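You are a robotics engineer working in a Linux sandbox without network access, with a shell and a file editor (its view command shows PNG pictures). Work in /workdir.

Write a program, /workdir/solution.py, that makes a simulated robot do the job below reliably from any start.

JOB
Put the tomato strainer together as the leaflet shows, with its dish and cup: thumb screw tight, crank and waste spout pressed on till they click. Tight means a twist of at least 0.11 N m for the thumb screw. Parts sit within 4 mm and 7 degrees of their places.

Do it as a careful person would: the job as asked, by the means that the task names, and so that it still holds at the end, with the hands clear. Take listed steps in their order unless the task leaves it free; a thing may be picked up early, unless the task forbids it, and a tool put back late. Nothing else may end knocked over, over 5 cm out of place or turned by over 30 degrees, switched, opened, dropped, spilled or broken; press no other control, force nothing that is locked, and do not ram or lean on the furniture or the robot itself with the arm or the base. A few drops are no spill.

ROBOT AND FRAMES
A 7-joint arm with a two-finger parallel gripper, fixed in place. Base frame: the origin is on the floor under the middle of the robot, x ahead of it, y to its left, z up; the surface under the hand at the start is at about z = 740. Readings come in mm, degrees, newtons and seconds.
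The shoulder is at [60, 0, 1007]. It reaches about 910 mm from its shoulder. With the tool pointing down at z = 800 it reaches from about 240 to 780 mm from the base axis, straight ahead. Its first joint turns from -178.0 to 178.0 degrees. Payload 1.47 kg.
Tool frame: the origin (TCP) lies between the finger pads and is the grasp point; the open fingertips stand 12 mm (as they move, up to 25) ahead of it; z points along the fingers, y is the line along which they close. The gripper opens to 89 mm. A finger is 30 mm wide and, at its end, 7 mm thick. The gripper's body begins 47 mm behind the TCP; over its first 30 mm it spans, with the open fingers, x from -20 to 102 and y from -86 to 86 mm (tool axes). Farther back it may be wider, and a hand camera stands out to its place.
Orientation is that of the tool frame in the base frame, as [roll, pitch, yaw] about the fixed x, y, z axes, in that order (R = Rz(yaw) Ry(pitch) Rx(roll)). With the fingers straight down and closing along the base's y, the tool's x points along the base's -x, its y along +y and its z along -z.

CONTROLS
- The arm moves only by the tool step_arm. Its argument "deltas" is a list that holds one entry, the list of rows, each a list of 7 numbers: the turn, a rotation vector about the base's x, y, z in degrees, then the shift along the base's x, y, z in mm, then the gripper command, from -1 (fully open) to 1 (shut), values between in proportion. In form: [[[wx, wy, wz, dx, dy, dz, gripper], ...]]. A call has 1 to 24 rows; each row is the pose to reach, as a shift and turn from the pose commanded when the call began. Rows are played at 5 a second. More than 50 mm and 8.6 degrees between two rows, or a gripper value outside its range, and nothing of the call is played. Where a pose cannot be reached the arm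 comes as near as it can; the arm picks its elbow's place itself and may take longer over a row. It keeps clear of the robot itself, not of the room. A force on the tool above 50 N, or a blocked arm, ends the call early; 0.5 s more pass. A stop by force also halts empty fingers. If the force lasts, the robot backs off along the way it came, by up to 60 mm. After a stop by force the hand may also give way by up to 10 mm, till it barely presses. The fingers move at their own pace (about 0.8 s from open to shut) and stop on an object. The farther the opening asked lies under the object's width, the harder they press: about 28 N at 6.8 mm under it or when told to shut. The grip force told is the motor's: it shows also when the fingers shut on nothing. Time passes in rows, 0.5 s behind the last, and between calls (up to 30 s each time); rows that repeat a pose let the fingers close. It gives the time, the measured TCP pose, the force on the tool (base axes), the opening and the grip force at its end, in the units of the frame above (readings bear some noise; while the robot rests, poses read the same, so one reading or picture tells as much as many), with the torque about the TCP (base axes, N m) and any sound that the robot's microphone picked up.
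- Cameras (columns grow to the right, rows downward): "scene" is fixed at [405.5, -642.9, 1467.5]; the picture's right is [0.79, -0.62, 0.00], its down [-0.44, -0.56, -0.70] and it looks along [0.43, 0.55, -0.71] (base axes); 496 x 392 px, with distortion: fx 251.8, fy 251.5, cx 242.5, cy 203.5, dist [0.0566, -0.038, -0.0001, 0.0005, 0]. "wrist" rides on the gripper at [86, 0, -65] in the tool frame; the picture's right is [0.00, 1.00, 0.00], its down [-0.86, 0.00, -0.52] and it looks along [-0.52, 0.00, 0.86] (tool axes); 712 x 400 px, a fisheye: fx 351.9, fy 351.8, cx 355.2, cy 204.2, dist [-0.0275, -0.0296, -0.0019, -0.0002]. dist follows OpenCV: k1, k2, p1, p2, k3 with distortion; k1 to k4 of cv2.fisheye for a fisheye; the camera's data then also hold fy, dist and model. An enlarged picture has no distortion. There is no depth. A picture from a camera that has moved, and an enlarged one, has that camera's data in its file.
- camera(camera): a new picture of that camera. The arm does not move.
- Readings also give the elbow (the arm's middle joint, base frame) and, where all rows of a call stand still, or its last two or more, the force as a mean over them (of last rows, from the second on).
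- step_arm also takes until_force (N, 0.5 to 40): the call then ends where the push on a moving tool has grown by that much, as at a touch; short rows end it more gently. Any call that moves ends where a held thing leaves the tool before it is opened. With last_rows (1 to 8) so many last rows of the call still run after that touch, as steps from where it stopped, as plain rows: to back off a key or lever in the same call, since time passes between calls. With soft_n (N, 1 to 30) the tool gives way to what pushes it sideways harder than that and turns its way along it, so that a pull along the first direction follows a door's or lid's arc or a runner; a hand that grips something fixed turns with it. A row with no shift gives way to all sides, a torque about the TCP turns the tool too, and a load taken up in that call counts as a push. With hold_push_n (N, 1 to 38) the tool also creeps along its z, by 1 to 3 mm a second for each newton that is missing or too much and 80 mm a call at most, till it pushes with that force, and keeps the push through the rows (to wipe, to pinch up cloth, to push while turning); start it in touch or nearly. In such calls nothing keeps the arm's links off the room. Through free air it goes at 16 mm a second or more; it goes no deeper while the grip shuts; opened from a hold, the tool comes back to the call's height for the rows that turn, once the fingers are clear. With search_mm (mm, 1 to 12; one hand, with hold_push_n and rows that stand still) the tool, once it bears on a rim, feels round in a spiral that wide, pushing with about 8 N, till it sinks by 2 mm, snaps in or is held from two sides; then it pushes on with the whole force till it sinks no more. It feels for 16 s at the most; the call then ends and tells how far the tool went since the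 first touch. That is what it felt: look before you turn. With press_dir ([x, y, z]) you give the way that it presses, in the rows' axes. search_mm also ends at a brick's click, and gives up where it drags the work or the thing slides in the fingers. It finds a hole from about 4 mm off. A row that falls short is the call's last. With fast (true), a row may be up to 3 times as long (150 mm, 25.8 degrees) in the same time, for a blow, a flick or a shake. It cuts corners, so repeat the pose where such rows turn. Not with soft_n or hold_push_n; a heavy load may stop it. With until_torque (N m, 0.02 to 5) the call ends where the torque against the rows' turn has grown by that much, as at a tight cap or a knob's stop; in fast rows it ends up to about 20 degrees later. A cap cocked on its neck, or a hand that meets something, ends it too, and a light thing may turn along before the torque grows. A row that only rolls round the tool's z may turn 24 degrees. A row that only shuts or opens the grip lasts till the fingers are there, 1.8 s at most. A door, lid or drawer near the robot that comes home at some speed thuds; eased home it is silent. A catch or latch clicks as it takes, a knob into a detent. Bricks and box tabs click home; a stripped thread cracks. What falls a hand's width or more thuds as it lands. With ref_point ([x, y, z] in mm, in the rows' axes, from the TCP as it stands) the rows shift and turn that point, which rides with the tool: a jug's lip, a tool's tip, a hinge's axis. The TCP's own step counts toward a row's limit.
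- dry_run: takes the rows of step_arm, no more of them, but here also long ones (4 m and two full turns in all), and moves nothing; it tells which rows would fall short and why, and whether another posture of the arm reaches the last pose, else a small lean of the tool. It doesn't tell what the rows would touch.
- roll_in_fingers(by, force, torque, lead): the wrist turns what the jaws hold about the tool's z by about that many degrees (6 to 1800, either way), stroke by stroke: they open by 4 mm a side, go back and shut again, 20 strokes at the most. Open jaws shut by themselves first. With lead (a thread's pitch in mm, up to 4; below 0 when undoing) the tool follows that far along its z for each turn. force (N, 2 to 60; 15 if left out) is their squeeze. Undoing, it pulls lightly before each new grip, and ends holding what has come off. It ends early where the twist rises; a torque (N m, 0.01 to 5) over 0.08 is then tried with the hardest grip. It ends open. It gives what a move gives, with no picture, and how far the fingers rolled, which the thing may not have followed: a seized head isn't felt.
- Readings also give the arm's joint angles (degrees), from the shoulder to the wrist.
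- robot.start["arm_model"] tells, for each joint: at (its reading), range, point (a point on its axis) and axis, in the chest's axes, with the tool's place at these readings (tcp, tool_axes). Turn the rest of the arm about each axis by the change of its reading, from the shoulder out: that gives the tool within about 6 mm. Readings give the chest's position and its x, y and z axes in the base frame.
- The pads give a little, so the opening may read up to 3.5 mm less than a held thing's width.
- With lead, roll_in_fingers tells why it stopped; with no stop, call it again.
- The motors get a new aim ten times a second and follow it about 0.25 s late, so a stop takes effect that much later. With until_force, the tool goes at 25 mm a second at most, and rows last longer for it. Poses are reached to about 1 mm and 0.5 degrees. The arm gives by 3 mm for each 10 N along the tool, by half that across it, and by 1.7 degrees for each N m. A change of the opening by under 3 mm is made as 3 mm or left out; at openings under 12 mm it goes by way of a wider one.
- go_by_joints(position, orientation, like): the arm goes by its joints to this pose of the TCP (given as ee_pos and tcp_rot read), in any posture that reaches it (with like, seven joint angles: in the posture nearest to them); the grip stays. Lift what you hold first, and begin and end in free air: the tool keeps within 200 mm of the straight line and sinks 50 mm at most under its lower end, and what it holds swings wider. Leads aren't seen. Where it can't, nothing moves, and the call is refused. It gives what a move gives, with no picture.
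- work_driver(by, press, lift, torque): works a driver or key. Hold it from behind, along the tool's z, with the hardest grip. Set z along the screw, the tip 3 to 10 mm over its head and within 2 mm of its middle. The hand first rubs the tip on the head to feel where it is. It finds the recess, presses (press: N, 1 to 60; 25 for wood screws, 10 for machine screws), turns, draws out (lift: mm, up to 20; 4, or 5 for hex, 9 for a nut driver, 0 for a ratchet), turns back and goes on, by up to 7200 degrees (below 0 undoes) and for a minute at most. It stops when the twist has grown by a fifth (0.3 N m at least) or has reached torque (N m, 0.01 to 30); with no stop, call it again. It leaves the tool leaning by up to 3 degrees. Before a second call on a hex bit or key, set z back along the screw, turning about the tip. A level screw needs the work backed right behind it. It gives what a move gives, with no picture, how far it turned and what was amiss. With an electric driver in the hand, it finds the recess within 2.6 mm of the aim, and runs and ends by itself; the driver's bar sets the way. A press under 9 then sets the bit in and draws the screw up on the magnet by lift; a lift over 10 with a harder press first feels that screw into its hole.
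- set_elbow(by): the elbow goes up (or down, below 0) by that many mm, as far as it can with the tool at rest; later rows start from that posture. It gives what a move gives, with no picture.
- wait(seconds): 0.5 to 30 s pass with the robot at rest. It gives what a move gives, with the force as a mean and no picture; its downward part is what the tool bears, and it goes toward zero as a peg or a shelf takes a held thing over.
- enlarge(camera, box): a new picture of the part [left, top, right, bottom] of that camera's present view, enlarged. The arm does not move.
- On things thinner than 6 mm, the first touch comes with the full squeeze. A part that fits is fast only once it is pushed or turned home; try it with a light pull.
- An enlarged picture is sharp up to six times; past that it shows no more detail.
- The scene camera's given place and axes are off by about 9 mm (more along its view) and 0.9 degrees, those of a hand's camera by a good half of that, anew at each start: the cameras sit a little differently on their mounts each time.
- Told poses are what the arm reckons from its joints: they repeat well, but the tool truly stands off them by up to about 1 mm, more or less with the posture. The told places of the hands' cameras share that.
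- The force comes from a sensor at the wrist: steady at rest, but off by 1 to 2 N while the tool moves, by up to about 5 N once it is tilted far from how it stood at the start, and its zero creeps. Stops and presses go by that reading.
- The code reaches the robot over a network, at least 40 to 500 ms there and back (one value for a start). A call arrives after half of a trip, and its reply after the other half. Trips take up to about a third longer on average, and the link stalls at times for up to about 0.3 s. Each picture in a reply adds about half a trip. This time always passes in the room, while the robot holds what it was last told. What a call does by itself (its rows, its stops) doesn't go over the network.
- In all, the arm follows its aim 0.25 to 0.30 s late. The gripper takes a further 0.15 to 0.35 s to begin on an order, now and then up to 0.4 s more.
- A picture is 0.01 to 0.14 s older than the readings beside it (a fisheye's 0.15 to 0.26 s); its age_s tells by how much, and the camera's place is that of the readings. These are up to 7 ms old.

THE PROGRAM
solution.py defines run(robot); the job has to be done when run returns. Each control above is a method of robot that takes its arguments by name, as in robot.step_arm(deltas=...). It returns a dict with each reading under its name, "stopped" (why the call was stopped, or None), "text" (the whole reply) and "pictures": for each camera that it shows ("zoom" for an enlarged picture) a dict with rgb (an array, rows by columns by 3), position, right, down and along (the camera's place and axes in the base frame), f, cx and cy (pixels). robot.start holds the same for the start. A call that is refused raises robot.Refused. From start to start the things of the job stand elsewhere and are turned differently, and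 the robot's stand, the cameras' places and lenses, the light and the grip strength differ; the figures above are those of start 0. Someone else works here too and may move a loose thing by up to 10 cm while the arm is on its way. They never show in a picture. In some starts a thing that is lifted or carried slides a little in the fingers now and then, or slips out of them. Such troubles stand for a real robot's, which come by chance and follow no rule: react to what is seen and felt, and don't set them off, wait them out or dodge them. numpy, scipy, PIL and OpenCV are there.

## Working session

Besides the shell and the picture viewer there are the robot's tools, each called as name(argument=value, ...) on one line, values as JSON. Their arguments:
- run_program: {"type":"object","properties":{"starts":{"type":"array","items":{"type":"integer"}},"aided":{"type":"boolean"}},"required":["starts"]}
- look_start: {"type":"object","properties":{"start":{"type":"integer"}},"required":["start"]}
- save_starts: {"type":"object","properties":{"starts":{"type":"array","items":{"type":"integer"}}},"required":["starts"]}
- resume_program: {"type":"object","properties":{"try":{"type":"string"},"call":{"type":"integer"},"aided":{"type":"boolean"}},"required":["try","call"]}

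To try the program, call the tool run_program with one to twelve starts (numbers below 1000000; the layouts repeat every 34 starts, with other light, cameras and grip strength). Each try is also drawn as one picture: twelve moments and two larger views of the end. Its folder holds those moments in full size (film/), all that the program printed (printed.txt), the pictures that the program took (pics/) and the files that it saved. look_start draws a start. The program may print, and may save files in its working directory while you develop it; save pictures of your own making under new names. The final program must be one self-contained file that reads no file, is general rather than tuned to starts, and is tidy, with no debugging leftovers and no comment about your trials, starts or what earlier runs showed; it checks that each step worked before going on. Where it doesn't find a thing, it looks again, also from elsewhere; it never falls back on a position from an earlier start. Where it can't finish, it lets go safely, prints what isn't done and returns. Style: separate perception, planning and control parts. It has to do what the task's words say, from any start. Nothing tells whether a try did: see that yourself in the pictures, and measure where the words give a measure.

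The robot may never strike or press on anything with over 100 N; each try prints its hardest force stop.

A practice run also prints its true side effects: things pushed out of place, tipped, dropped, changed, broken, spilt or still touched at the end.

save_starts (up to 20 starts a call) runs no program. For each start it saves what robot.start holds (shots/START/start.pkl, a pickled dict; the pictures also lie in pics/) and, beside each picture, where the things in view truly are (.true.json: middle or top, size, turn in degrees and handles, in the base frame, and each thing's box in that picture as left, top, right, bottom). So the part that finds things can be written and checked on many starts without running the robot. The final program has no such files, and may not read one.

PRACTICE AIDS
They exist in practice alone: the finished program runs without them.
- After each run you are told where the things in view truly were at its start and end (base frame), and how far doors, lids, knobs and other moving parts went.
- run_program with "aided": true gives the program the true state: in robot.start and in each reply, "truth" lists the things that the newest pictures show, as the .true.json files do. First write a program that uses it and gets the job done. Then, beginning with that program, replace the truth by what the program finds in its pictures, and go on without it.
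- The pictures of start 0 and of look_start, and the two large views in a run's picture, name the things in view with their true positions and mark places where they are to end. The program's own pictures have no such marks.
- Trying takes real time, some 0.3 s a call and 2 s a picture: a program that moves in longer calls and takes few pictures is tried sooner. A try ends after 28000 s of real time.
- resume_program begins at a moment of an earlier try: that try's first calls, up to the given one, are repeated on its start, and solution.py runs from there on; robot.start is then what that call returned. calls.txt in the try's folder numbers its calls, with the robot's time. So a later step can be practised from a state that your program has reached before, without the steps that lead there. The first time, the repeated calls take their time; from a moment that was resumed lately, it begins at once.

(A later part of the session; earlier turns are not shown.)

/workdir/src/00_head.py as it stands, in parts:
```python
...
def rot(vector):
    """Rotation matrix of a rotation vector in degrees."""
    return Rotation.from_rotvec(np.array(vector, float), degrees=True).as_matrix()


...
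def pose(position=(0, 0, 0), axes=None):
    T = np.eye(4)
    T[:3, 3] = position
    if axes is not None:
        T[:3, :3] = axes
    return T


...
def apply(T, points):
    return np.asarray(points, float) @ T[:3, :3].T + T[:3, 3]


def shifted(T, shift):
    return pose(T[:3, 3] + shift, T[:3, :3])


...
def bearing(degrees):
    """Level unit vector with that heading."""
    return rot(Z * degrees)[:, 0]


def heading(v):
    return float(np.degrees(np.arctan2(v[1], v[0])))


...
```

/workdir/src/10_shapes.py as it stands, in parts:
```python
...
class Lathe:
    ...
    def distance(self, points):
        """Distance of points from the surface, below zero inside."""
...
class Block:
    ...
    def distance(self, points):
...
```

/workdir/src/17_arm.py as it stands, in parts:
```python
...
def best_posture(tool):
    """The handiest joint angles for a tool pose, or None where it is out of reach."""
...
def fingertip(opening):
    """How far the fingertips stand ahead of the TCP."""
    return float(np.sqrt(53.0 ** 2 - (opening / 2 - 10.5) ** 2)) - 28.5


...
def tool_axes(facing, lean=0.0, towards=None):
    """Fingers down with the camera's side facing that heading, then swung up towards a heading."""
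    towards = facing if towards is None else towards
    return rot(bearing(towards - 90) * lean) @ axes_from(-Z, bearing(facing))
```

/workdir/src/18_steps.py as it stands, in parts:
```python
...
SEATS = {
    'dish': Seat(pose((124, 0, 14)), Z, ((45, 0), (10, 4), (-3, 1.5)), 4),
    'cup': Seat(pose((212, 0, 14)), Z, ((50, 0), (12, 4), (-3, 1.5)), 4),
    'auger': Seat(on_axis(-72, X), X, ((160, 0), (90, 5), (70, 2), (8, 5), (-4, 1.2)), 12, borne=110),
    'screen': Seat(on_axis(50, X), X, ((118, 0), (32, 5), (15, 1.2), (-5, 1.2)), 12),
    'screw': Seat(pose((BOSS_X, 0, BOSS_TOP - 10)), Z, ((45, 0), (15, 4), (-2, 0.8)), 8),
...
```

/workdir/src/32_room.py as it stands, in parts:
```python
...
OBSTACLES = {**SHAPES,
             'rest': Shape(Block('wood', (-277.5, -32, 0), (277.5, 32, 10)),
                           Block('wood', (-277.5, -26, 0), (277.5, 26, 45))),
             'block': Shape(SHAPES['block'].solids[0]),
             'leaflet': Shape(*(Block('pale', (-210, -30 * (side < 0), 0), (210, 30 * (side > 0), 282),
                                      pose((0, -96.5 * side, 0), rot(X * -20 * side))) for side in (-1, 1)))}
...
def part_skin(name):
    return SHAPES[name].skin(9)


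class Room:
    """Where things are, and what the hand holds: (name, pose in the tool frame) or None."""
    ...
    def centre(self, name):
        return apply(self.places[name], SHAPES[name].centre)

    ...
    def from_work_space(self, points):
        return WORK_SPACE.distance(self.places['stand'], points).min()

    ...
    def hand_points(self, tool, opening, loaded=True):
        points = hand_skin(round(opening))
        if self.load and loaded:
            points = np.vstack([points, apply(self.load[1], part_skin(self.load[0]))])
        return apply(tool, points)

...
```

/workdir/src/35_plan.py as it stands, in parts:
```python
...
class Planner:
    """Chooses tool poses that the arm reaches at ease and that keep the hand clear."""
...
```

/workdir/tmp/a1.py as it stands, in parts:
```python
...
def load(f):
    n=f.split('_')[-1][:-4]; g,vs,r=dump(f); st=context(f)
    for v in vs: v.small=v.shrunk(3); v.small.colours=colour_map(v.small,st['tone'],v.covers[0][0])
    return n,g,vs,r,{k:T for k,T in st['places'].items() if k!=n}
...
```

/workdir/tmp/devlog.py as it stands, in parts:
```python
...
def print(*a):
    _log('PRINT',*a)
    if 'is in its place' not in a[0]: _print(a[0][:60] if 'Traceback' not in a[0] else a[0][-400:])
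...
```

View /workdir/runs/051_start146/film.png

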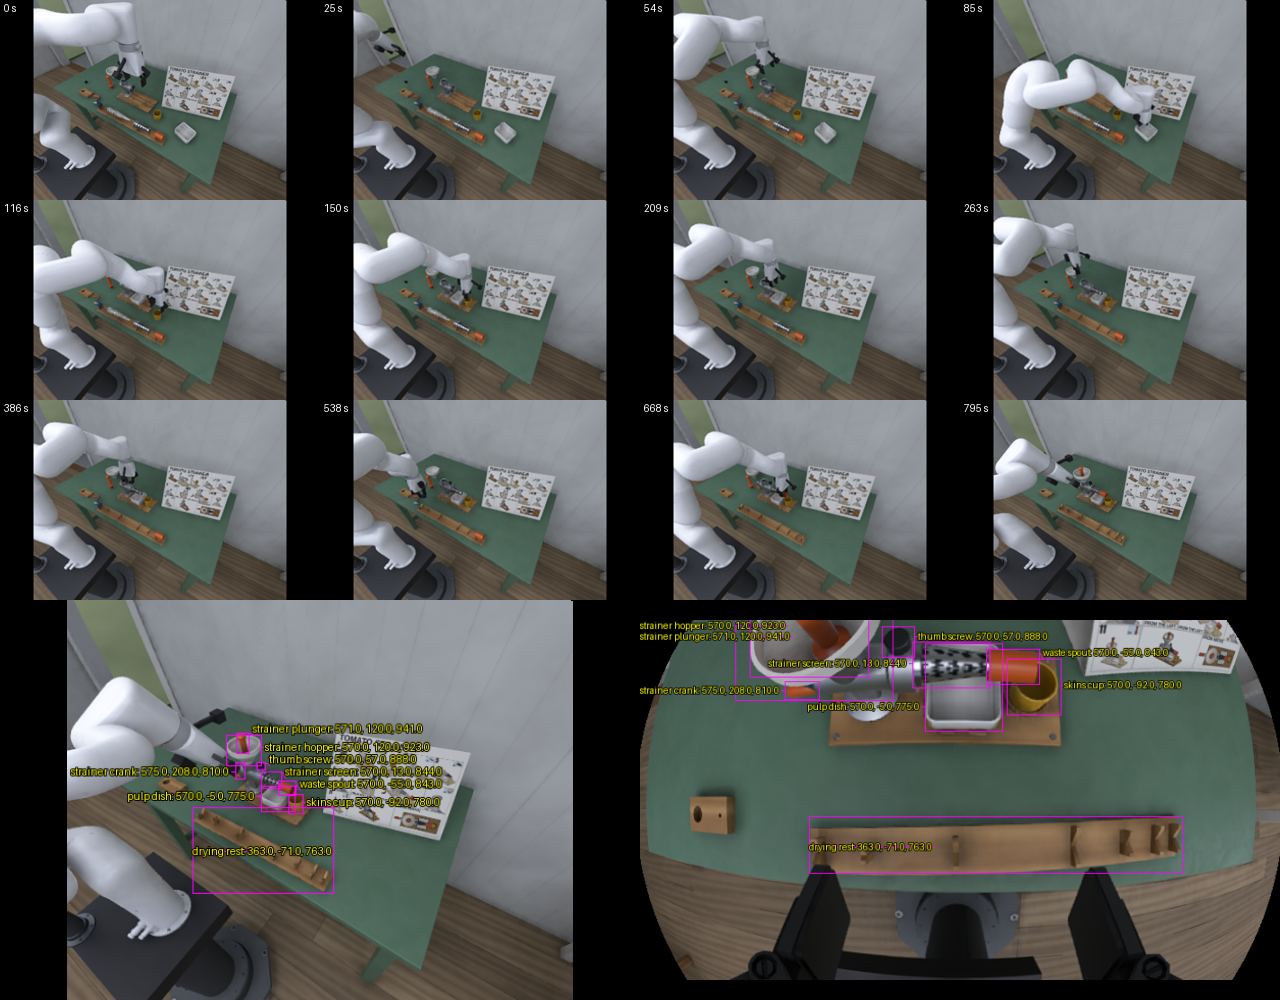

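```bash
cd /workdir && grep -n "state" tmp/devlog.py | head; cat > tmp/h1.py <<'EOF'
from dev import *
st=pickle.load(open('/workdir/runs/051_start146/s0224_crank.state','rb'))
print(type(st), list(st) if isinstance(st,dict) else len(st))
EOF
cd tmp && python3 h1.py; cat ../src/18_steps.py
```

```text
111:    _pk.dump(dict(lens=e.lens,mount=e.mount,told=e.told_mount,tone=e.tone,table=s.room.table,places=s.room.places,load=s.room.load,grip=GRIPS[s.room.load[0]].index(s.fitter.grip) if s.room.load else None,opening=s.arm.opening,done=s.done,clicked=s.fitter.clicked,calls=_D.calls,truth=_D.truth),open(f's{_D.calls:04d}_{n}.state','wb'))
<class 'dict'> ['lens', 'mount', 'told', 'tone', 'table', 'places', 'load', 'grip', 'opening', 'done', 'clicked', 'calls', 'truth']
# =============================================================================
# Models: how the parts are held, and where they go
# =============================================================================

class Grip:
    """The tool's pose in a part's frame, with the fingers closed on a point of it.

    The fingers close along one direction and reach past the point along another (approach); pitch
    swings the hand about the first, and the point then lies to the leading corner of the pads, by
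    aside at the most.  squeeze is the opening asked for when holding, and slack how much wider than
    the part the fingers come.  A makeshift grip serves only to lay the part out anew.  The hand comes
    and goes upright, or if aslant, along its fingers.
    """
    HALF_PAD = 15.0

    def __init__(self, point, closing, approach, width, reach, pitch, cost, slack,
                 squeeze=0, aside=15, makeshift=False, aslant=False):
        self.approach, self.width, self.squeeze = approach, width, squeeze
        self.makeshift, self.aslant = makeshift, aslant
        self.opening, self.release = width + slack, width + min(slack, 14)
        self.cost = cost + 0.25 * abs(pitch) + 5 * (20 - slack)
        z = rot(closing * pitch) @ approach
        x = np.cross(closing, z)
        aside = np.clip(self.HALF_PAD - 0.7 * reach, 0, aside) * min(abs(pitch) / 30, 1)
        depth = (reach - (self.HALF_PAD - aside) * abs(x @ approach)) / (z @ approach)
        self.tool = pose(point + z * (depth - fingertip(width)) - x * aside * np.sign(x @ approach), axes_from(z, x))

    def drawn_back(self, tool, far):
        return shifted(tool, far * (-tool[:3, 2] if self.aslant else Z))


def grips(point, closing, approach, width, reach, pitches, costs=(0, 0), **more):
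    """Grips for some pitches, with the camera on the one side and on the other."""
    return [Grip(np.array(point, float), side * closing, approach, width, reach, side * pitch, cost, slack, **more)
            for slack in (20, 9) for pitch in pitches for side, cost in zip((1, -1), costs)]


def across(station, width, reach, pitches, costs=(0, 0), **more):
    """Grips across a round part.  A pitch swings the hand to its +z; the first cost is for the camera there."""
    return grips((0, 0, station), Y, -X, width, reach, [-pitch for pitch in pitches], costs, **more)


def from_end(station, end, width, reach, pitches, cost=0, **more):
    """Grips across a round part from its +z or -z end."""
    return grips((0, 0, station), Y, -end * Z, width, reach, pitches, (cost, cost), **more)


def last_resort(width, *points, turns=(90,)):
    """Shallow grips from many sides, round axes along z through the points, for a part that lies in a corner."""
    return [grip for point, turn in product(points, turns) for approach in (bearing(turn + 90), Z, -Z)
            for grip in grips(point, bearing(turn), approach, width, 4.5, (0, 20, -20, 40, -40), (60, 60),
                              squeeze=width - 5, makeshift=True, aslant=True)]


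GRIPS = {
    'dish': (grips((0, 52, 32), Y, -Z, 3.8, 14, (0, 20, -20, 40, -40))
             + grips((43, 0, 32), X, -Z, 3.8, 14, (0, 20, -20, 40, -40), (5, 5))),
    'cup': (from_end(47, 1, 55, 18, (0, 20, 40, 55)) + across(30, 53, 14, (0, 30, -30, -50), (40, 40))
            + from_end(10, -1, 51, 10, (30, 50), 40)),
    'auger': (across(170, 30, 12, (0, 20, 35), (0, 60)) + across(170, 30, 12, (-25, 50), (50, 70))
              + across(95, 37, 12, (0, 30, -30), makeshift=True)
              + across(25, 10, 6, (0, -30), (60, 60), makeshift=True)),
    'screen': (across(62, 38, 10, (0, 20, 35), (0, 60)) + across(80, 34, 10, (0, 45, 60, -30), (50, 70))
               + across(15, 49.5, 10, (0, -30, -50), makeshift=True) + last_resort(26, Z * 102)),
    'screw': (across(31, 24.5, 10, (45, 30, 22, 15), (70, 0))
              + across(31, 24.5, 10, (0, -12, -22, -32, -45, -60), (20, 0))
              + grips((0, 0, 19), Z, -X, 38, 10, (0, 22, -22, 30, -30, 40, -40), makeshift=True)
              + across(3, 5.6, 6, (0, -20, -35), (30, 30), makeshift=True)
              + [grip for z in (20, 31, 42) for grip in across(z, 24.5, 9, (0, 7, -7), (60, 60), makeshift=True)]
              + from_end(28, -1, 24.5, 8, (55, 62), aside=7, makeshift=True) + last_resort(24.5, Z * 31)),
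    'bushing': (across(27.5, 31, 4.5, (0,), (0, 60), squeeze=28.5)
                + from_end(16, 1, 31, 5.5, (60, 45, 30), 30, squeeze=28.5)
                + across(15, 31, 9, (0, 30, -30, -45, -60), squeeze=27, makeshift=True)
                + from_end(12, -1, 31, 7.5, (0, 30, 45, 55, 62), squeeze=27, aside=7, makeshift=True)
                + from_end(17, 1, 31, 12, (0, 30, 45), squeeze=27, makeshift=True) + last_resort(32, Z * 15)),
    'crank': (grips((35, 0, 21.6), Z, -Y, 6.7, 6.5, (0, 12, -12, 25, -25, 40, -40), (0, 25))
              + grips((68, 0, 48), X, -Y, 22, 7, (0, 30, -30), makeshift=True)
              + grips((0, 0, 1), X, -Y, 22, 7, (0,), (30, 30), makeshift=True)
              + grips((35, 0, 21.6), -Z, Y, 6.7, 6.5, (0, 12, -12, 25, -25, 40, -40), (0, 25))
              + grips((68, 0, 48), X, Y, 22, 7, (0, 30, -30), makeshift=True)
              + grips((0, 0, 1), X, Y, 22, 7, (0,), (30, 30), makeshift=True)
              + last_resort(22, (68, 0, 58), Z * 8, turns=range(0, 360, 30))),
    'spout': (across(27, 36, 6, (0,), (0, 30)) + across(30, 36, 12, (25, 45, 60, -25, -45, -60), (10, 30))
              + last_resort(36, Z * 8, Z * 42)),
    'hopper': (grips((56, 0, 80), X, -Z, 5, 10, (0, 20, -20, 35, -35, 50, -50))
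               + from_end(8, -1, 36, 6, (0, 56, 62, 68), aside=5, makeshift=True)),
    'plunger': (from_end(120, 1, 31.5, 12, (0, 20, 35, 50)) + across(120, 31.5, 11, (30, 0, -30), (20, 20))
                + across(70, 22, 8, (0, 30, -30, 50, -50), makeshift=True)
                + last_resort(27, Z * 8) + last_resort(31.5, Z * 121)),
}


class Seat:
    """A part's place in the stand's frame, and the way there.

    out: the direction from which it comes; legs: (distance from its place, mm a row), the first
    being where it is still free; push: the force (N) at which it is taken to have met something;
    borne: where along its z the seat bears it.
    """

    def __init__(self, home, out, legs, push, borne=15.0, snaps=False):
        self.home, self.out, self.legs, self.push, self.snaps = home, out, legs, push, snaps
        self.lead, self.borne = legs[0][0], Z * borne


def on_axis(x, direction):
    return pose((x, 0, AXIS_HEIGHT), axes_from(direction, -Z))


# In the leaflet's order.
SEATS = {
    'dish': Seat(pose((124, 0, 14)), Z, ((45, 0), (10, 4), (-3, 1.5)), 4),
    'cup': Seat(pose((212, 0, 14)), Z, ((50, 0), (12, 4), (-3, 1.5)), 4),
    'auger': Seat(on_axis(-72, X), X, ((160, 0), (90, 5), (70, 2), (8, 5), (-4, 1.2)), 12, borne=110),
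    'screen': Seat(on_axis(50, X), X, ((118, 0), (32, 5), (15, 1.2), (-5, 1.2)), 12),
    'screw': Seat(pose((BOSS_X, 0, BOSS_TOP - 10)), Z, ((45, 0), (15, 4), (-2, 0.8)), 8),
    'bushing': Seat(on_axis(-31, -X), -X, ((48, 0), (32, 1.5), (12, 3), (-3, 1)), 9),
    'crank': Seat(on_axis(-53, -X), -X, ((27, 0), (13, 1.5), (5, 2), (-4, 1)), 9, snaps=True),
    'spout': Seat(on_axis(149, X), X, ((22, 0), (-4, 1.2)), 12, snaps=True),
    'hopper': Seat(pose((0, 0, THROAT_TOP - 15)), Z, ((45, 0), (20, 4), (-3, 1.2)), 6),
    'plunger': Seat(pose((0, 0, THROAT_TOP - 17)), Z, ((115, 0), (34, 5), (20, 1.5), (7, 3), (-3, 1.2)), 5, borne=40),
}
SCREW_TRAVEL, SCREW_PITCH, SCREW_TWIST = 6.0, 1.0, 0.2
SCREEN_DROOP, SCREEN_TURN, SPOUT_SAG = 2.5, 12.0, 3.0
```

```bash
cd /workdir && cat > tmp/h1.py <<'EOF'
from dev import *
st=pickle.load(open('/workdir/runs/051_start146/s0224_crank.state','rb'))
room=Room(); room.places=st['places']; room.table=st['table']
for n,T in room.places.items(): print(n, room.centre(n), T[:3,2])
pl=Planner(room)
home=room.places['stand']@SEATS['crank'].home
print('in way', room.from_work_space(apply(room.places['plunger'], part_skin('plunger'))))
out = heading(home[:3, 2])
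for turn, tip, roll in product((0, 180), (-30, -15, 0, 15), (0, 10, 20)):
    tool=pose(apply(home, (68, 0, 58)), rot(bearing(out) * -roll) @ tool_axes(out + turn, tip, out)) @ pose(Z * (6 - fingertip(24)))
    res=[]
    for t in [tool, shifted(tool, Z * 45), shifted(tool, Z * 90)]:
        j=best_posture(t)
        pts=room.hand_points(t,60)
        gaps={n:round(OBSTACLES[n].distance(T,pts).min()) for n,T in room.places.items() if n!='crank'}
        res.append((None if j is None else round(j[3]), {n:g for n,g in gaps.items() if g<10}))
    print(turn,tip,roll,res)
EOF
cd tmp && python3 h1.py; cat ../src/15_parts.py | head -90
```

```text
stand [569.76  20.96 817.57] [0. 0. 1.]
leaflet [ 757.8  -367.14  872.84] [0. 0. 1.]
rest [362.46 -70.31 745.  ] [0. 0. 1.]
block [400.01 422.93 752.  ] [0. 0. 1.]
hopper [694.15 388.88 784.  ] [0. 0. 1.]
plunger [569.21 303.88 804.25] [0. 0. 1.]
spout [ 372.49 -311.49  786.  ] [ 0.03 -1.    0.  ]
dish [570.34  -5.51 774.87] [-0.   -0.01  1.  ]
cup [569.99 -91.76 779.95] [ 0. -0.  1.]
auger [569.62  78.85 844.01] [-0.   -1.   -0.01]
screen [569.55  14.21 843.4 ] [-0.01 -1.   -0.04]
screw [569.93  56.76 887.52] [-0.  0.  1.]
bushing [569.73 162.58 844.27] [ 0.    1.   -0.05]
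crank [575.49 209.23 810.35] [ 0.  1. -0.]
in way 6.449993537713283
0 -30 0 [(85, {'plunger': -10}), (84, {'plunger': 2}), (81, {})]
0 -30 10 [(95, {'plunger': -7}), (95, {'plunger': 2}), (92, {})]
0 -30 20 [(103, {'plunger': -9}), (102, {'plunger': 3}), (101, {})]
0 -15 0 [(97, {'plunger': -5}), (96, {}), (93, {})]
0 -15 10 [(107, {'plunger': -4}), (107, {}), (104, {})]
0 -15 20 [(115, {'plunger': -1}), (115, {}), (113, {})]
0 0 0 [(106, {'plunger': -7}), (105, {}), (102, {})]
0 0 10 [(117, {'plunger': -8}), (116, {}), (114, {})]
0 0 20 [(125, {'plunger': -7}), (125, {}), (123, {})]
0 15 0 [(112, {'stand': -4, 'plunger': 8, 'auger': -4, 'bushing': 2}), (111, {}), (109, {})]
0 15 10 [(122, {'stand': -4, 'plunger': 9, 'auger': -1, 'bushing': 3}), (121, {}), (120, {})]
0 15 20 [(128, {'stand': -2, 'auger': -4, 'bushing': 7}), (130, {}), (129, {})]
180 -30 0 [(85, {'plunger': -10}), (84, {'plunger': 2}), (81, {})]
180 -30 10 [(95, {'plunger': -7}), (95, {'plunger': 2}), (92, {})]
180 -30 20 [(103, {'plunger': -9}), (103, {'plunger': 3}), (102, {})]
180 -15 0 [(97, {'stand': -2, 'plunger': -8}), (96, {}), (93, {})]
180 -15 10 [(107, {'stand': -1, 'plunger': -8}), (107, {}), (104, {})]
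180 -15 20 [(115, {'stand': 3, 'plunger': -1}), (115, {}), (113, {})]
180 0 0 [(106, {'stand': -4, 'auger': -2, 'bushing': 5}), (105, {'stand': 7}), (102, {})]
180 0 10 [(117, {'stand': -4, 'auger': 0, 'bushing': 5}), (116, {'stand': 4}), (114, {})]
180 0 20 [(125, {'stand': -4, 'auger': 1, 'bushing': 6}), (125, {'stand': 5}), (123, {})]
180 15 0 [(112, {'stand': -3, 'auger': -4, 'bushing': 2}), (111, {'stand': -2, 'auger': 8}), (109, {})]
180 15 10 [(122, {'stand': -3, 'auger': -4, 'bushing': 3}), (121, {'stand': -3, 'auger': 7}), (120, {})]
180 15 20 [(128, {'stand': -3, 'auger': -8, 'bushing': 7}), (130, {'stand': -3, 'auger': 9}), (129, {})]
def rod(colour, *outline, **more):
    """Solid lathe from its outer (r, z) points, by rising z."""
    return Lathe(colour, [*outline, (0, outline[-1][1]), (0, outline[0][1])], **more)


# The stand's frame lies on the table under the throat; its x points to the spout.
AXIS_HEIGHT = 104.8
BARREL = pose((0, 0, AXIS_HEIGHT), axes_from(X, -Z))
BOARD_TOP, THROAT_TOP, BOSS_TOP = 12.0, 154.8, 144.8
REAR_X, BOSS_X, MOUTH_X = -40.0, 63.0, 75.0

STAND = Shape(
    Block('wood', (-59.8, -69.9, 0), (257.8, 69.9, BOARD_TOP), corner=2),
    Lathe('pale', [(26.9, -37.5), (26.9, 46), (31.4, 50), (31.4, MOUTH_X), (27.1, MOUTH_X), (25.4, 72.5),
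                   (25.4, 50), (21.9, 50), (19.9, 47.6), (19.9, -30), (10.3, -30), (10.3, -38), (11.8, REAR_X),
                   (22.8, REAR_X)], BARREL),
    Lathe('pale', [(24, 114), (24, THROAT_TOP), (20.4, THROAT_TOP), (18.4, 152.5), (18.4, 114)], smooth=(0, 4)),
    Lathe('pale', [(8, 132), (8, BOSS_TOP), (4.6, BOSS_TOP), (3.1, 143.1), (3.1, 132)],
          pose((BOSS_X, 0, 0)), smooth=(0, 4)),
    rod('pale', (40, BOARD_TOP), (40, 18.8)),
    Block('pale', (-18, -13, 15), (18, 13, 82), corner=3),
    *(rod('pale', (4.4, BOARD_TOP), (4.4, 13.5), place=pose((x, y, 0)), smooth=(0,))
      for x in (-48, 246) for y in (-58, 58)))

SHAPES = {
    'stand': STAND,
    'leaflet': Shape(*(Block('pale', (x, -1, 0), (x + 105, 1, 282), pose((0, 96.5 * side, 0), rot(X * 20 * side)))
                       for x in (-210, -105, 0, 105) for side in (-1, 1))),
    'rest': Shape(*(Block('wood', (x, -32, 0), (x + 111, 32, 10)) for x in np.arange(5) * 111 - 277.5)),
    'dish': Shape(Block('pale', (-45, -54.1, 0), (45, 54.1, 42.1), corner=11.75, wall=3.3)),
    'cup': Shape(Lathe('yellow', [(25, 0), (28, 52), (24.9, 52), (22, 3), (0, 3), (0, 0)], smooth=(3,))),
    'auger': Shape(rod('pale', (3, 0), (4.9, 2), (4.9, 42)),
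                   rod('pale', (19, 42), (19, 45.6), (11, 45.6), (11, 147), (4.1, 226.8), smooth=(2, 3)),
                   Coil('pale', [(50.9, 19), (62.8, 19), (74.7, 19), (86.6, 19), (98.5, 19), (110.5, 19),
                                  (121.9, 18.1), (130, 16.4), (138, 16.4), (146, 16.4), (154.1, 15.5),
                                  (162.1, 14.6), (170.2, 13.6), (178.2, 12.7), (186.3, 11.7), (194.3, 10.8),
                                  (202.3, 9.8), (210.3, 8.9), (218.4, 8)], 2.95)),
    'screen': Shape(Lathe('pale', [(22.9, 0), (24.9, 2), (24.9, 9), (22.8, 9), (22.8, 17), (24.9, 17), (24.9, 29),
                                   (21.6, 29), (13, 96), (13, 108), (11.4, 110), (9, 110), (17.6, 0)])),
    'screw': Shape(rod('pale', (2, 0), (2.8, 1), (2.8, 19.7), smooth=(1,)),
                   rod('black', (4.9, 19.7), (4.9, 24), (12.2, 24), (12.2, 36.5), (10.7, 38))),
    'bushing': Shape(Lathe('blue', [(8.3, 0), (9.8, 1.8), (9.8, 9), (16, 9), (16, 21), (5.4, 21), (5.4, 2), (7, 0)])),
    'crank': Shape(Lathe('pale', [(11, 0), (11, 25), (0, 25), (0, 18), (5.4, 18), (5.4, 1.8), (7.3, 0)], smooth=(3, 4)),
                   Block('pale', (8.5, -7, 18.35), (73.6, 7, 25)),
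                   rod('orange', (7.8, 25), (11, 32), (11, 66), (6.9, 72), place=pose((68, 0, 0)), smooth=(1, 2))),
    'spout': Shape(Lathe('orange', [(18, 0), (18, 50), (14.3, 50), (9, 12), (13.4, 12), (13.4, 2.2), (15.1, 0)])),
    'hopper': Shape(Lathe('pale', [(18, 0), (18, 15), (24, 15), (24, 26.6), (58.4, 68.7), (58.4, 88), (53.7, 88),
                                    (53.7, 69), (20.3, 29), (14.6, 26), (14.6, 0)], smooth=(7, 8, 9)), exact_to=0.75),
    'plunger': Shape(rod('orange', (13.5, 0), (13.5, 29), (19.5, 29), (19.5, 34.2), (11, 40.2), (11, 111.5),
                         (15.9, 119), (15.9, 123.5), (10.8, 128.5), smooth=(1, 4, 5))),
    'block': Shape(Block('wood', (-56, -30, 0), (56, 30, 24)),
                   Lathe('wood', [(3.6, 23), (3.6, 24), (3.5, 24), (3.5, 23)], pose((-37, 0, 0)), smooth=(0, 1, 3)),
                   Lathe('wood', [(14.4, 23), (14.4, 24), (14.3, 24), (14.3, 23)], pose((31, 0, 0)), smooth=(0, 1, 3))),
}


# The colour by which each thing is first picked out, and the middle of that patch.
MARKS = {'stand': ('wood', (115, 0, 12)), 'leaflet': ('pale', (0, 0, 90)), 'rest': ('wood', (0, 0, 10)),
         'block': ('wood', (0, 0, 15)), 'dish': ('pale', (0, 0, 21)), 'cup': ('yellow', (0, 0, 26)),
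         'auger': ('pale', (0, 0, 115)), 'screen': ('pale', (0, 0, 45)), 'screw': ('black', (0, 0, 30)),
         'bushing': ('blue', (0, 0, 12)), 'crank': ('orange', (68, 0, 48)), 'spout': ('orange', (0, 0, 25)),
         'hopper': ('pale', (0, 0, 65)), 'plunger': ('orange', (0, 0, 62))}

TABLE, CRADLE = 740.0, 786.0


def on_table(name, T):
    """T lifted or lowered till the thing touches the table."""
    return shifted(T, Z * (TABLE - apply(T, SHAPES[name].points)[:, 2].min()))


def resting(name, tilt):
    """A thing on the table, its z tilted from upright about its x."""
    return on_table(name, pose(axes=rot(X * tilt)))


# How things may lie on a level surface (tilts from upright); the first way is the handiest.
TILTS = {'dish': (0, 180), 'cup': (0, 86.7, 180), 'auger': (90, 95.8), 'screen': (98.6, 90, 0),
         'screw': (90, 180), 'bushing': (90, 180, 0), 'crank': (-90, 90), 'spout': (90, 0, 180),
         'hopper': (0, 59.5, 180), 'plunger': (0, 92.3, 180)}
CRADLED = ('auger', 'screen', 'bushing', 'spout')


def attitudes(name):
    """All ways that a thing may lie, the one in which it is laid out first."""
    cradled = [pose(Z * CRADLE, rot(X * 90))] if name in CRADLED else []
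    return cradled + [resting(name, tilt) for tilt in TILTS.get(name, (0,))]
```

```bash
cd /workdir && cat src/50_hand.py; cat tmp/ed.py; sed -n 60,140p tmp/devlog.py | cut -c1-250
```

```text
# =============================================================================
# Control: getting about, and finding things
# =============================================================================

class Mishap(Exception):
    """Something went wrong that another try may put right."""


class Missing(Mishap):
    """A part isn't where it was thought to be; last is that pose."""

    def __init__(self, what, last):
        super().__init__(what)
        self.last = last


class Slipped(Missing):
    """A part has left the fingers."""


class Lost(Mishap):
    """A part is nowhere to be seen."""


class Hemmed(Mishap):
    """A part can't be gripped as long as another lies where it does."""

    def __init__(self, name, other):
        super().__init__(f'the {other} keeps the hand from the {name}')
        self.other = other


class Scout:
    """Takes the hand about the table, and keeps the room's places true."""
    # Spots to look at, in the stand's frame: those that show the whole table, and more for a search.
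    FAR_SIDE, SURVEY = (350, 160, 0), ((480, -20, 0), (240, -60, 0), (10, 40, 0), (-250, -20, 0))
    FARTHER = ((90, -190, 0), (-110, 140, 0), (-400, -140, 0), (550, -190, 0), (280, 120, 0), (-340, 100, 0),
               (670, 20, 0))
    # Views of the stand: a point of it, the distance, the facing and the lean.
    ROUND_STAND = (((-10, 0, 110), 260, 90, 10), ((20, 0, 120), 230, 0, 0), ((90, 0, 30), 400, 0, 31),
                   ((30, 0, 120), 260, 0, 55), ((50, 0, 110), 250, -90, 0))
    FIXTURES = ('stand', 'leaflet', 'rest', 'block')
    BY_SIZE = ('hopper', 'dish', 'cup', 'auger', 'screen', 'plunger', 'spout', 'crank', 'bushing', 'screw')
    AGREED = 0.47

    def __init__(self, arm, room):
        self.arm, self.room = arm, room
        self.eyes, self.planner = Eyes(arm, room), Planner(room)
        self.chance = np.random.default_rng(0)

    def check_load(self):
        if self.room.load and not self.arm.is_holding:
            name, held = self.room.load
            self.room.load = None
            raise Slipped(f'the {name} slipped out of the fingers', self.arm.tool @ held)

    def go(self, goal):
        """Goes to a tool pose by a clear way; with a load, if it can, by straight lines."""
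        arm, room = self.arm, self.room
        if goal is None or best_posture(goal) is None:
            raise Mishap('no pose of the hand is in reach and clear')
        if not room.load and abs(arm.gap - arm.opening) > 4:
            arm.grip(arm.opening)
        manners = (Router.line, Router.curve, Router.swing)[::1 if room.load else -1]
        for strain, manner in product((45, 60, np.inf), manners):
            legs = Router(room, arm.tool, arm.joints, goal, arm.gap, self.chance).way(manner, strain)
            with suppress(arm.robot.Refused):
                if legs and all(self.go_along(*leg) for leg in legs):
                    return
        raise Mishap('the arm finds no way')

    def go_along(self, poses, joints, by_joints):
        """Goes one leg of a way.  Returns whether the arm has arrived as foreseen."""
        arm, target = self.arm, poses[-1]
        stopped = arm.swing(target, joints) if by_joints else arm.move(*poses)
        self.check_load()
        if stopped:
            raise Mishap(f'the arm was stopped on its way: {stopped}')
        return is_near(arm.tool, target, 6, 4) and np.abs(arm.joints - joints).max() < 30

    def face(self, target, distance, facing=None, lean=31.0, name=None):
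        self.go(self.planner.vantage(self.eyes.mount, target, distance, facing, lean, name))

    def overlook(self, spot, distance=460, lean=31.0):
        ahead = heading(self.room.places['stand'][:3, 1] if 'stand' in self.room.places else spot)
        self.face(np.array([*spot[:2], TABLE]), distance, ahead + wrapped(heading(spot) - ahead) / 3, lean)
        return self.eyes.wide()

    def find_stand(self):
        """The stand's rough place, from a look round."""
        for turn, far in ((0, 600), (-40, 600), (40, 600), (-80, 600), (80, 600), (20, 480), (-20, 480), (0, 720)):
            views = [self.overlook(far * bearing(turn))]
            self.eyes.tone = table_tone(views)
            found = Search('stand', self.eyes.tell_colours(views), {}).candidates(attitudes('stand'))
            if found and found[0][0] > 0.62:
                return found[0][1]
        raise Mishap('the strainer\'s stand is not to be seen')

    def survey(self):
        """Finds the stand, the parts and the things that are in the way."""
        stand = self.room.places['stand'] = self.find_stand()
        views = [self.overlook(apply(stand, self.FAR_SIDE), 560, lean=55)]
        views += [self.overlook(spot) for spot in apply(stand, self.SURVEY)]
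        self.eyes.tone = table_tone(views)
        self.spot_all(self.FIXTURES + ('hopper', 'dish', 'cup', 'plunger'), self.eyes.tell_colours(views))
        self.calibrate()
        for view in views:
            view.camera = view.tool @ self.eyes.mount
        self.room.table = table_outline(views)
        self.spot_all(self.FIXTURES[1:] + self.BY_SIZE, views)

    def spot_all(self, names, views):
        """Notes the rough places of things that lie as they were laid out."""
        for name in names:
            found = Search(name, views, self.room.places).candidates(
                attitudes(name)[:1], lambda point: name in self.FIXTURES or (
                    self.room.is_over('rest', point, 10) if name in CRADLED else self.room.may_lie_at(point)))
            if found and found[0][0] > 0.1:
                self.room.places[name] = found[0][1]
                if name in CRADLED:
                    self.lay_along_rest(name)

    def lay_along_rest(self, name):
        """A cradled part lies along the drying rest, the way round that it goes in."""
        places = self.room.places
        along = places['rest'][:3, 0]
        along = along * np.sign(along @ (places['stand'] @ SEATS[name].home)[:3, 2])
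        places[name] = turned(places[name], Z * (heading(along) - heading(places[name][:3, 2])), self.room.centre(name))

    def calibrate(self):
        """Measures the stand's place, and the camera's seat on the hand, from several sides."""
        places, eyes = self.room.places, self.eyes
        for farther in (0, 30, 60):
            stand, views = places['stand'], []
            for target, distance, facing, lean in self.ROUND_STAND:
                self.face(apply(stand, target), distance + farther, heading(stand[:3, 1]) + facing, lean)
                points = STAND.points if distance > 300 else STAND.points[STAND.points[:, 0] < 100]
                views.append(eyes.close('stand', apply(stand, points)))
            quality, places['stand'], eyes.mount = sight_stand_and_mount(stand, eyes.mount, eyes.tell_colours(views))
            if quality > self.AGREED + 0.13:
                return
        raise Mishap('the pictures of the stand do not agree')

    def stand_from_here(self, near):
        """The stand's pose as this posture of the arm has it, seen round a point."""
        stand = self.room.places['stand']
        points = apply(stand, part_skin('stand'))
        distances = np.linalg.norm(points - near, axis=1)
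        view = self.eyes.close('stand', points[distances < distances.min() + 70])
        T = fit_pose(STAND, stand, [view], (0.8, 0.8, 0.8, 0.03, 0.03, 0.05), pose(near), reaches=(2, 1, 0.6))
        return T if agreement(STAND, T, [view]) > 0.55 else stand

    def sees(self, name):
        return self.eyes.sees(apply(self.room.places[name], SHAPES[name].points))

    def picture_of(self, name, place=None):
        place = self.room.places[name] if place is None else place
        return self.eyes.close(name, apply(place, SHAPES[name].points))

    def inspect(self, name):
        """Measures the place of a loose part that is in view."""
        view = self.picture_of(name)
        quality, T = sight_lying(name, self.room.places[name], [view])
        if quality < self.AGREED + 0.15:
            rough = Search(name, self.eyes.tell_colours([view]), self.room.places).climb(self.room.places[name])[1]
            quality, T = best_first([(quality, T), sight_lying(name, rough, [view])])[0]
        if quality < self.AGREED:
            raise Missing(f'the {name} is not where it was', self.room.places[name])
        self.room.places[name] = T

    def inspect_from(self, tool, name):
        """Measures a loose part from a tool pose, or from another if it is hidden from there."""
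        if self.room.hidden_share(name, tool) > Planner.TOO_HIDDEN:
            self.face(self.room.centre(name), 150 + 1.3 * SHAPES[name].radius, lean=0, name=name)
        else:
            self.go(tool)
        self.inspect(name)

    def inspect_load(self):
        """Measures how the part sits in the fingers.  Returns how well the picture agrees, or 0 if it doesn't."""
        name, held = self.room.load
        view = self.picture_of(name, self.arm.tool @ held)
        self.check_load()
        quality, held = sight_held(name, held, view)
        if quality < self.AGREED:
            return 0.0
        self.room.load = name, held
        return quality

    def search(self, name, last, likely):
        """Looks for a lost part: at some likely poses, then round the last one, then all over the table."""
        room, near = self.room, apply(last, SHAPES[name].centre)
        self.arm.opening = FULL_OPENING
        self.arm.rest(1.5)
        if likely and self.confirm(name, likely[0], likely):
            return
        spots = apply(room.places['stand'], self.SURVEY + self.FARTHER)
        for spot in [near] + sorted(spots, key=lambda spot: norm(near - spot)):
            with suppress(Mishap):
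                search = Search(name, self.eyes.tell_colours([self.overlook(spot, 400)]), room.places)
                tried = []
                for score, T in search.candidates(attitudes(name), room.may_lie_at):
                    centre = apply(T, SHAPES[name].centre)
                    if score > 0.15 and len(tried) < 2 and all(norm(centre - other) > 50 for other in tried):
                        tried.append(centre)
                        if self.confirm(name, T, likely):
                            return
        raise Lost(f'the {name} is not to be seen')

    def confirm(self, name, rough, likely):
        """Looks at a place from three sides, and notes the part's pose if it is there."""
        shape, views = SHAPES[name], []
        centre = apply(rough, shape.centre)
        with self.room.supposing({name: rough}):
            for side in (-90, 0, 90):
                with suppress(Mishap):
                    self.face(centre, 150 + 1.3 * shape.radius, heading(centre) + side, 0)
                    views.append(self.eyes.close(name, apply(rough, shape.points), margin=30))
        if views:
            search = Search(name, self.eyes.tell_colours([view.shrunk(3) for view in views]), self.room.places)
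            quality, T = sight_anyhow(name, search.guesses_round(rough, attitudes(name)) + likely, views)
            least_score = -0.1 if MARKS[name][0] in ('pale', 'black') else 0.3
            if quality > self.AGREED + 0.08 and search.score(T) > least_score:
                self.room.places[name] = T
        return name in self.room.places


def _p(f): return '/workdir/'+('src/' if f[0].isdigit() else '')+f+('' if '.' in f else '.py')
def sub(f,a,b):
    f=_p(f); s=open(f).read(); assert s.count(a)==1,(f,a[:60],s.count(a)); open(f,'w').write(s.replace(a,b))
def between(f,a,b,new):
    f=_p(f); s=open(f).read(); i=s.index(a); j=s.index(b,i+1) if b else len(s); open(f,'w').write(s[:i]+new+s[j:])
    def g(s,*a,**k):
        if pre: pre(s,*a,**k)
        r=f(s,*a,**k)
        if post: post(r,s,*a,**k)
        return r
    g.__name__=name; setattr(cls,name,g)
def _p_lying(r,n,guess,views,free=False):
    _log(f'   lying {n} q={r[0]:.2f} moved {(r[1]-guess)[:3,3]} {turn_between(r[1],guess):.0f}deg',_err(n,r[1])); _save('lying_'+n,views[0],[(SHAPES[n],r[1])]); _dump('lying_'+n,guess,[_slim(v) for v in views],r)
def _p_held(r,n,held,view):
    gap=_D.job.arm.gap
    _log(f'   held {n} q={r[0]:.2f} gap {gap} change {_six(r[1]@inverse(held))}',_err(n,view.tool@r[1])); _save('held_'+n,view,[(SHAPES[n],view.tool@r[1])]); _dump('held_'+n,held,[_slim(view)],r)
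def _p_seated(r,n,guess,views):
    _log(f'   seated {n} q={r[0]:.2f} offsets {np.array(_D.job.fitter.offsets(n,r[1]))} in stand {_six(inverse(_D.job.room.places["stand"])@r[1])[:3]}',_err(n,r[1])); _save('seated_'+n,views[0],[(SHAPES[n],r[1])]); _dump('seated_'+n,guess,[_slim(v) f
def _p_any(r,n,guesses,views):
    _log(f'   anyhow {n} q={r[0]:.2f} z {r[1][:3,2].round(2).tolist()}',_err(n,r[1])); _dump('any_'+n,guesses,[_slim(v) for v in views],r)
    for i,v in enumerate(views): _save(f'any{i}_'+n,v,[(SHAPES[n],r[1])])
_wrapf('sight_anyhow',_p_any); _wrapf('sight_lying',_p_lying); _wrapf('sight_held',_p_held); _wrapf('sight_seated',_p_seated)
def _p_cal(r,stand,mount,views):
    _log('   stand',_six(r[1]),'mount',_six(inverse(mount)@r[2]).round(2).tolist(),'agree',[round(float(agreement(STAND,r[1],[v])),2) for v in views])
    for i,v in enumerate(views): _save(f'cal{i}',v,[(STAND,r[1])])
_wrapf('sight_stand_and_mount',_p_cal)
def _p_spot(r,s,names,views):
    if 'screw' in names:
        _log('   table',s.room.table[:,0].min(0),s.room.table[:,0].max(0))
        _log('   spotted',' '.join(f"{n}:"+(f"{norm(s.room.centre(n)-_D.truth[n]['centre']):.0f}" if n in _D.truth else '?') if n in s.room.places else n+':NONE' for n in names))
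        for i,v in enumerate(views): _save(f'survey{i}',v,[(SHAPES[n],T) for n,T in s.room.places.items()],712)
        _dump('survey',[_slim(v) for v in views],dict(s.room.places),dict(_D.truth))
_wrapm(Scout,'spot_all',post=_p_spot)
_wrapm(Scout,'stand_from_here',post=lambda r,s,near:_log('   stand from here',apply(r@inverse(s.room.places['stand']),near)-near))
_wrapm(Scout,'search',pre=lambda s,n,last,likely:_log(' search',n,last[:3,3],len(likely)))
_wrapm(Scout,'confirm',post=lambda r,s,n,T,likely:_log('   confirm',n,T[:3,3],r))
_wrapm(Scout,'inspect_from',pre=lambda s,T,n:s.room.hidden_share(n,T)>0.25 and _log(f'   hidden {n} {s.room.hidden_share(n,T):.2f}'))
def _p_route(r,s,manner,strain):
    start,goal=s.stations[:2]
    if r is None: _dump('noroute',s.room.places,s.room.load,s.room.table,start,s.joints,goal,s.opening,0); _log('   NO ROUTE',manner.__name__,strain,_desc(start),'->',_desc(goal),s.least.round())
    elif s.room.load: _log('   carry',manner.__name__,' > '.join(f"{apply(T@s.room.load[1],SHAPES[s.room.load[0]].centre).round()[:2]} h{s.height(T):.0f}" for T in [start]+[l[0][-1] for l in r]))
_wrapm(Router,'way',post=_p_route)
def _p_grasp(r,s,n,place,home,near=None,regrip=True,**k):
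    if regrip: _log(f'  grasp {n} cost {r[0]:.0f}',k or '',*((f'#{GRIPS[n].index(r[1][0])}',_desc(r[1][1])) if r[1] else ()))
_wrapm(Planner,'grasp',post=_p_grasp)
_wrapm(Planner,'laying',post=lambda r,s,n,*a:_log('  laying',n,_desc(r)))
_wrapm(Fitter,'take',post=lambda r,s,n:_log('  took',n,'gap',s.arm.gap,s.arm.reading['finger_force']))
def _p_push(r,s,n,tool,lead):
    _log('  push',n,r,f'short by {(s.arm.tool-tool)[:3,3]@s.way_out(n):.1f}',_desc(tool),'F',s.arm.force,'gap',s.arm.gap,'j',s.arm.joints.round())
_wrapm(Fitter,'push_home',post=_p_push)
_wrapm(Fitter,'tighten_screw',post=lambda r,s,n:_log('  tighten',r))
_wrapm(Arm,'roll',post=lambda r,s,*a:_log('   roll',[l for l in s.reading['text'].splitlines() if 'roll' in l.lower()][:2],s.tool[:3,3]))
_wrapm(Fitter,'hang_crank',pre=lambda s,n:_log('  hang crank',f"{angle_between(s.room.places['crank'][:3,0],-Z):.1f}"),post=lambda r,s,n:_log('  hung',r,f"{angle_between(s.room.places['crank'][:3,0],-Z):.1f}"))
def _p_persist(s,action,n,**k):
    _D.cur=n; e=s.scout.eyes
    _log('STEP',action.__name__,n,f'cpu {_tm.process_time()-_D.t0:.0f}')
    _pk.dump(dict(lens=e.lens,mount=e.mount,told=e.told_mount,tone=e.tone,table=s.room.table,places=s.room.places,load=s.room.load,grip=GRIPS[s.room.load[0]].index(s.fitter.grip) if s.room.load else None,opening=s.arm.opening,done=s.done,clicked=s.fi
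    if STOP_AFTER and STOP_AFTER in s.done+['survey']: raise SystemExit
_wrapm(Job,'persist',pre=_p_persist)
_Job_init=Job.__init__
def _init(s,robot):
    global SEATS
    d=_pk.load(open('/workdir/runs/'+RESUME,'rb')) if RESUME else None
    if d: robot.start=dict(robot.start,pictures={'wrist':d['lens']})
    _Job_init(s,robot); _D.job=s
    if d:
        e=s.scout.eyes; e.mount,e.told_mount,e.tone=d['mount'],d['told'],d['tone']; s.room.places=d['places']; s.room.table=d['table']; s.room.load=d['load']; s.fitter.grip=d.get('grip') is not None and GRIPS[d['load'][0]][d['grip']]; s.arm.opening=d
        s.fitter.clicked=d.get('clicked',globals().get('CLICKED',set()))
        s.scout.survey=lambda:None; p=s.persist
        s.persist=lambda a,n,**k: True if n in d['done'] and n not in s.done else p(a,n,**k)
Job.__init__=_init
def _traced(name):
    f=getattr(Job,name)
    def g(s):
        try: return f(s)
        except Mishap: raise
        except Exception: print('Traceback '+_tb.format_exc()[-900:]); raise
    g.__name__=name; setattr(Job,name,g)
for _n in ('work','empty_hand','withdraw'): _traced(_n)
_run=run
def run(robot):
    try: _run(_Robot(robot))
    except SystemExit: _log('stopped for dev')
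    except Exception: print('Traceback '+_tb.format_exc()[-900:])
    _log(f'END cpu {_tm.process_time()-_D.t0:.0f}')
def _p_follow(r,s,poses,**k):
```

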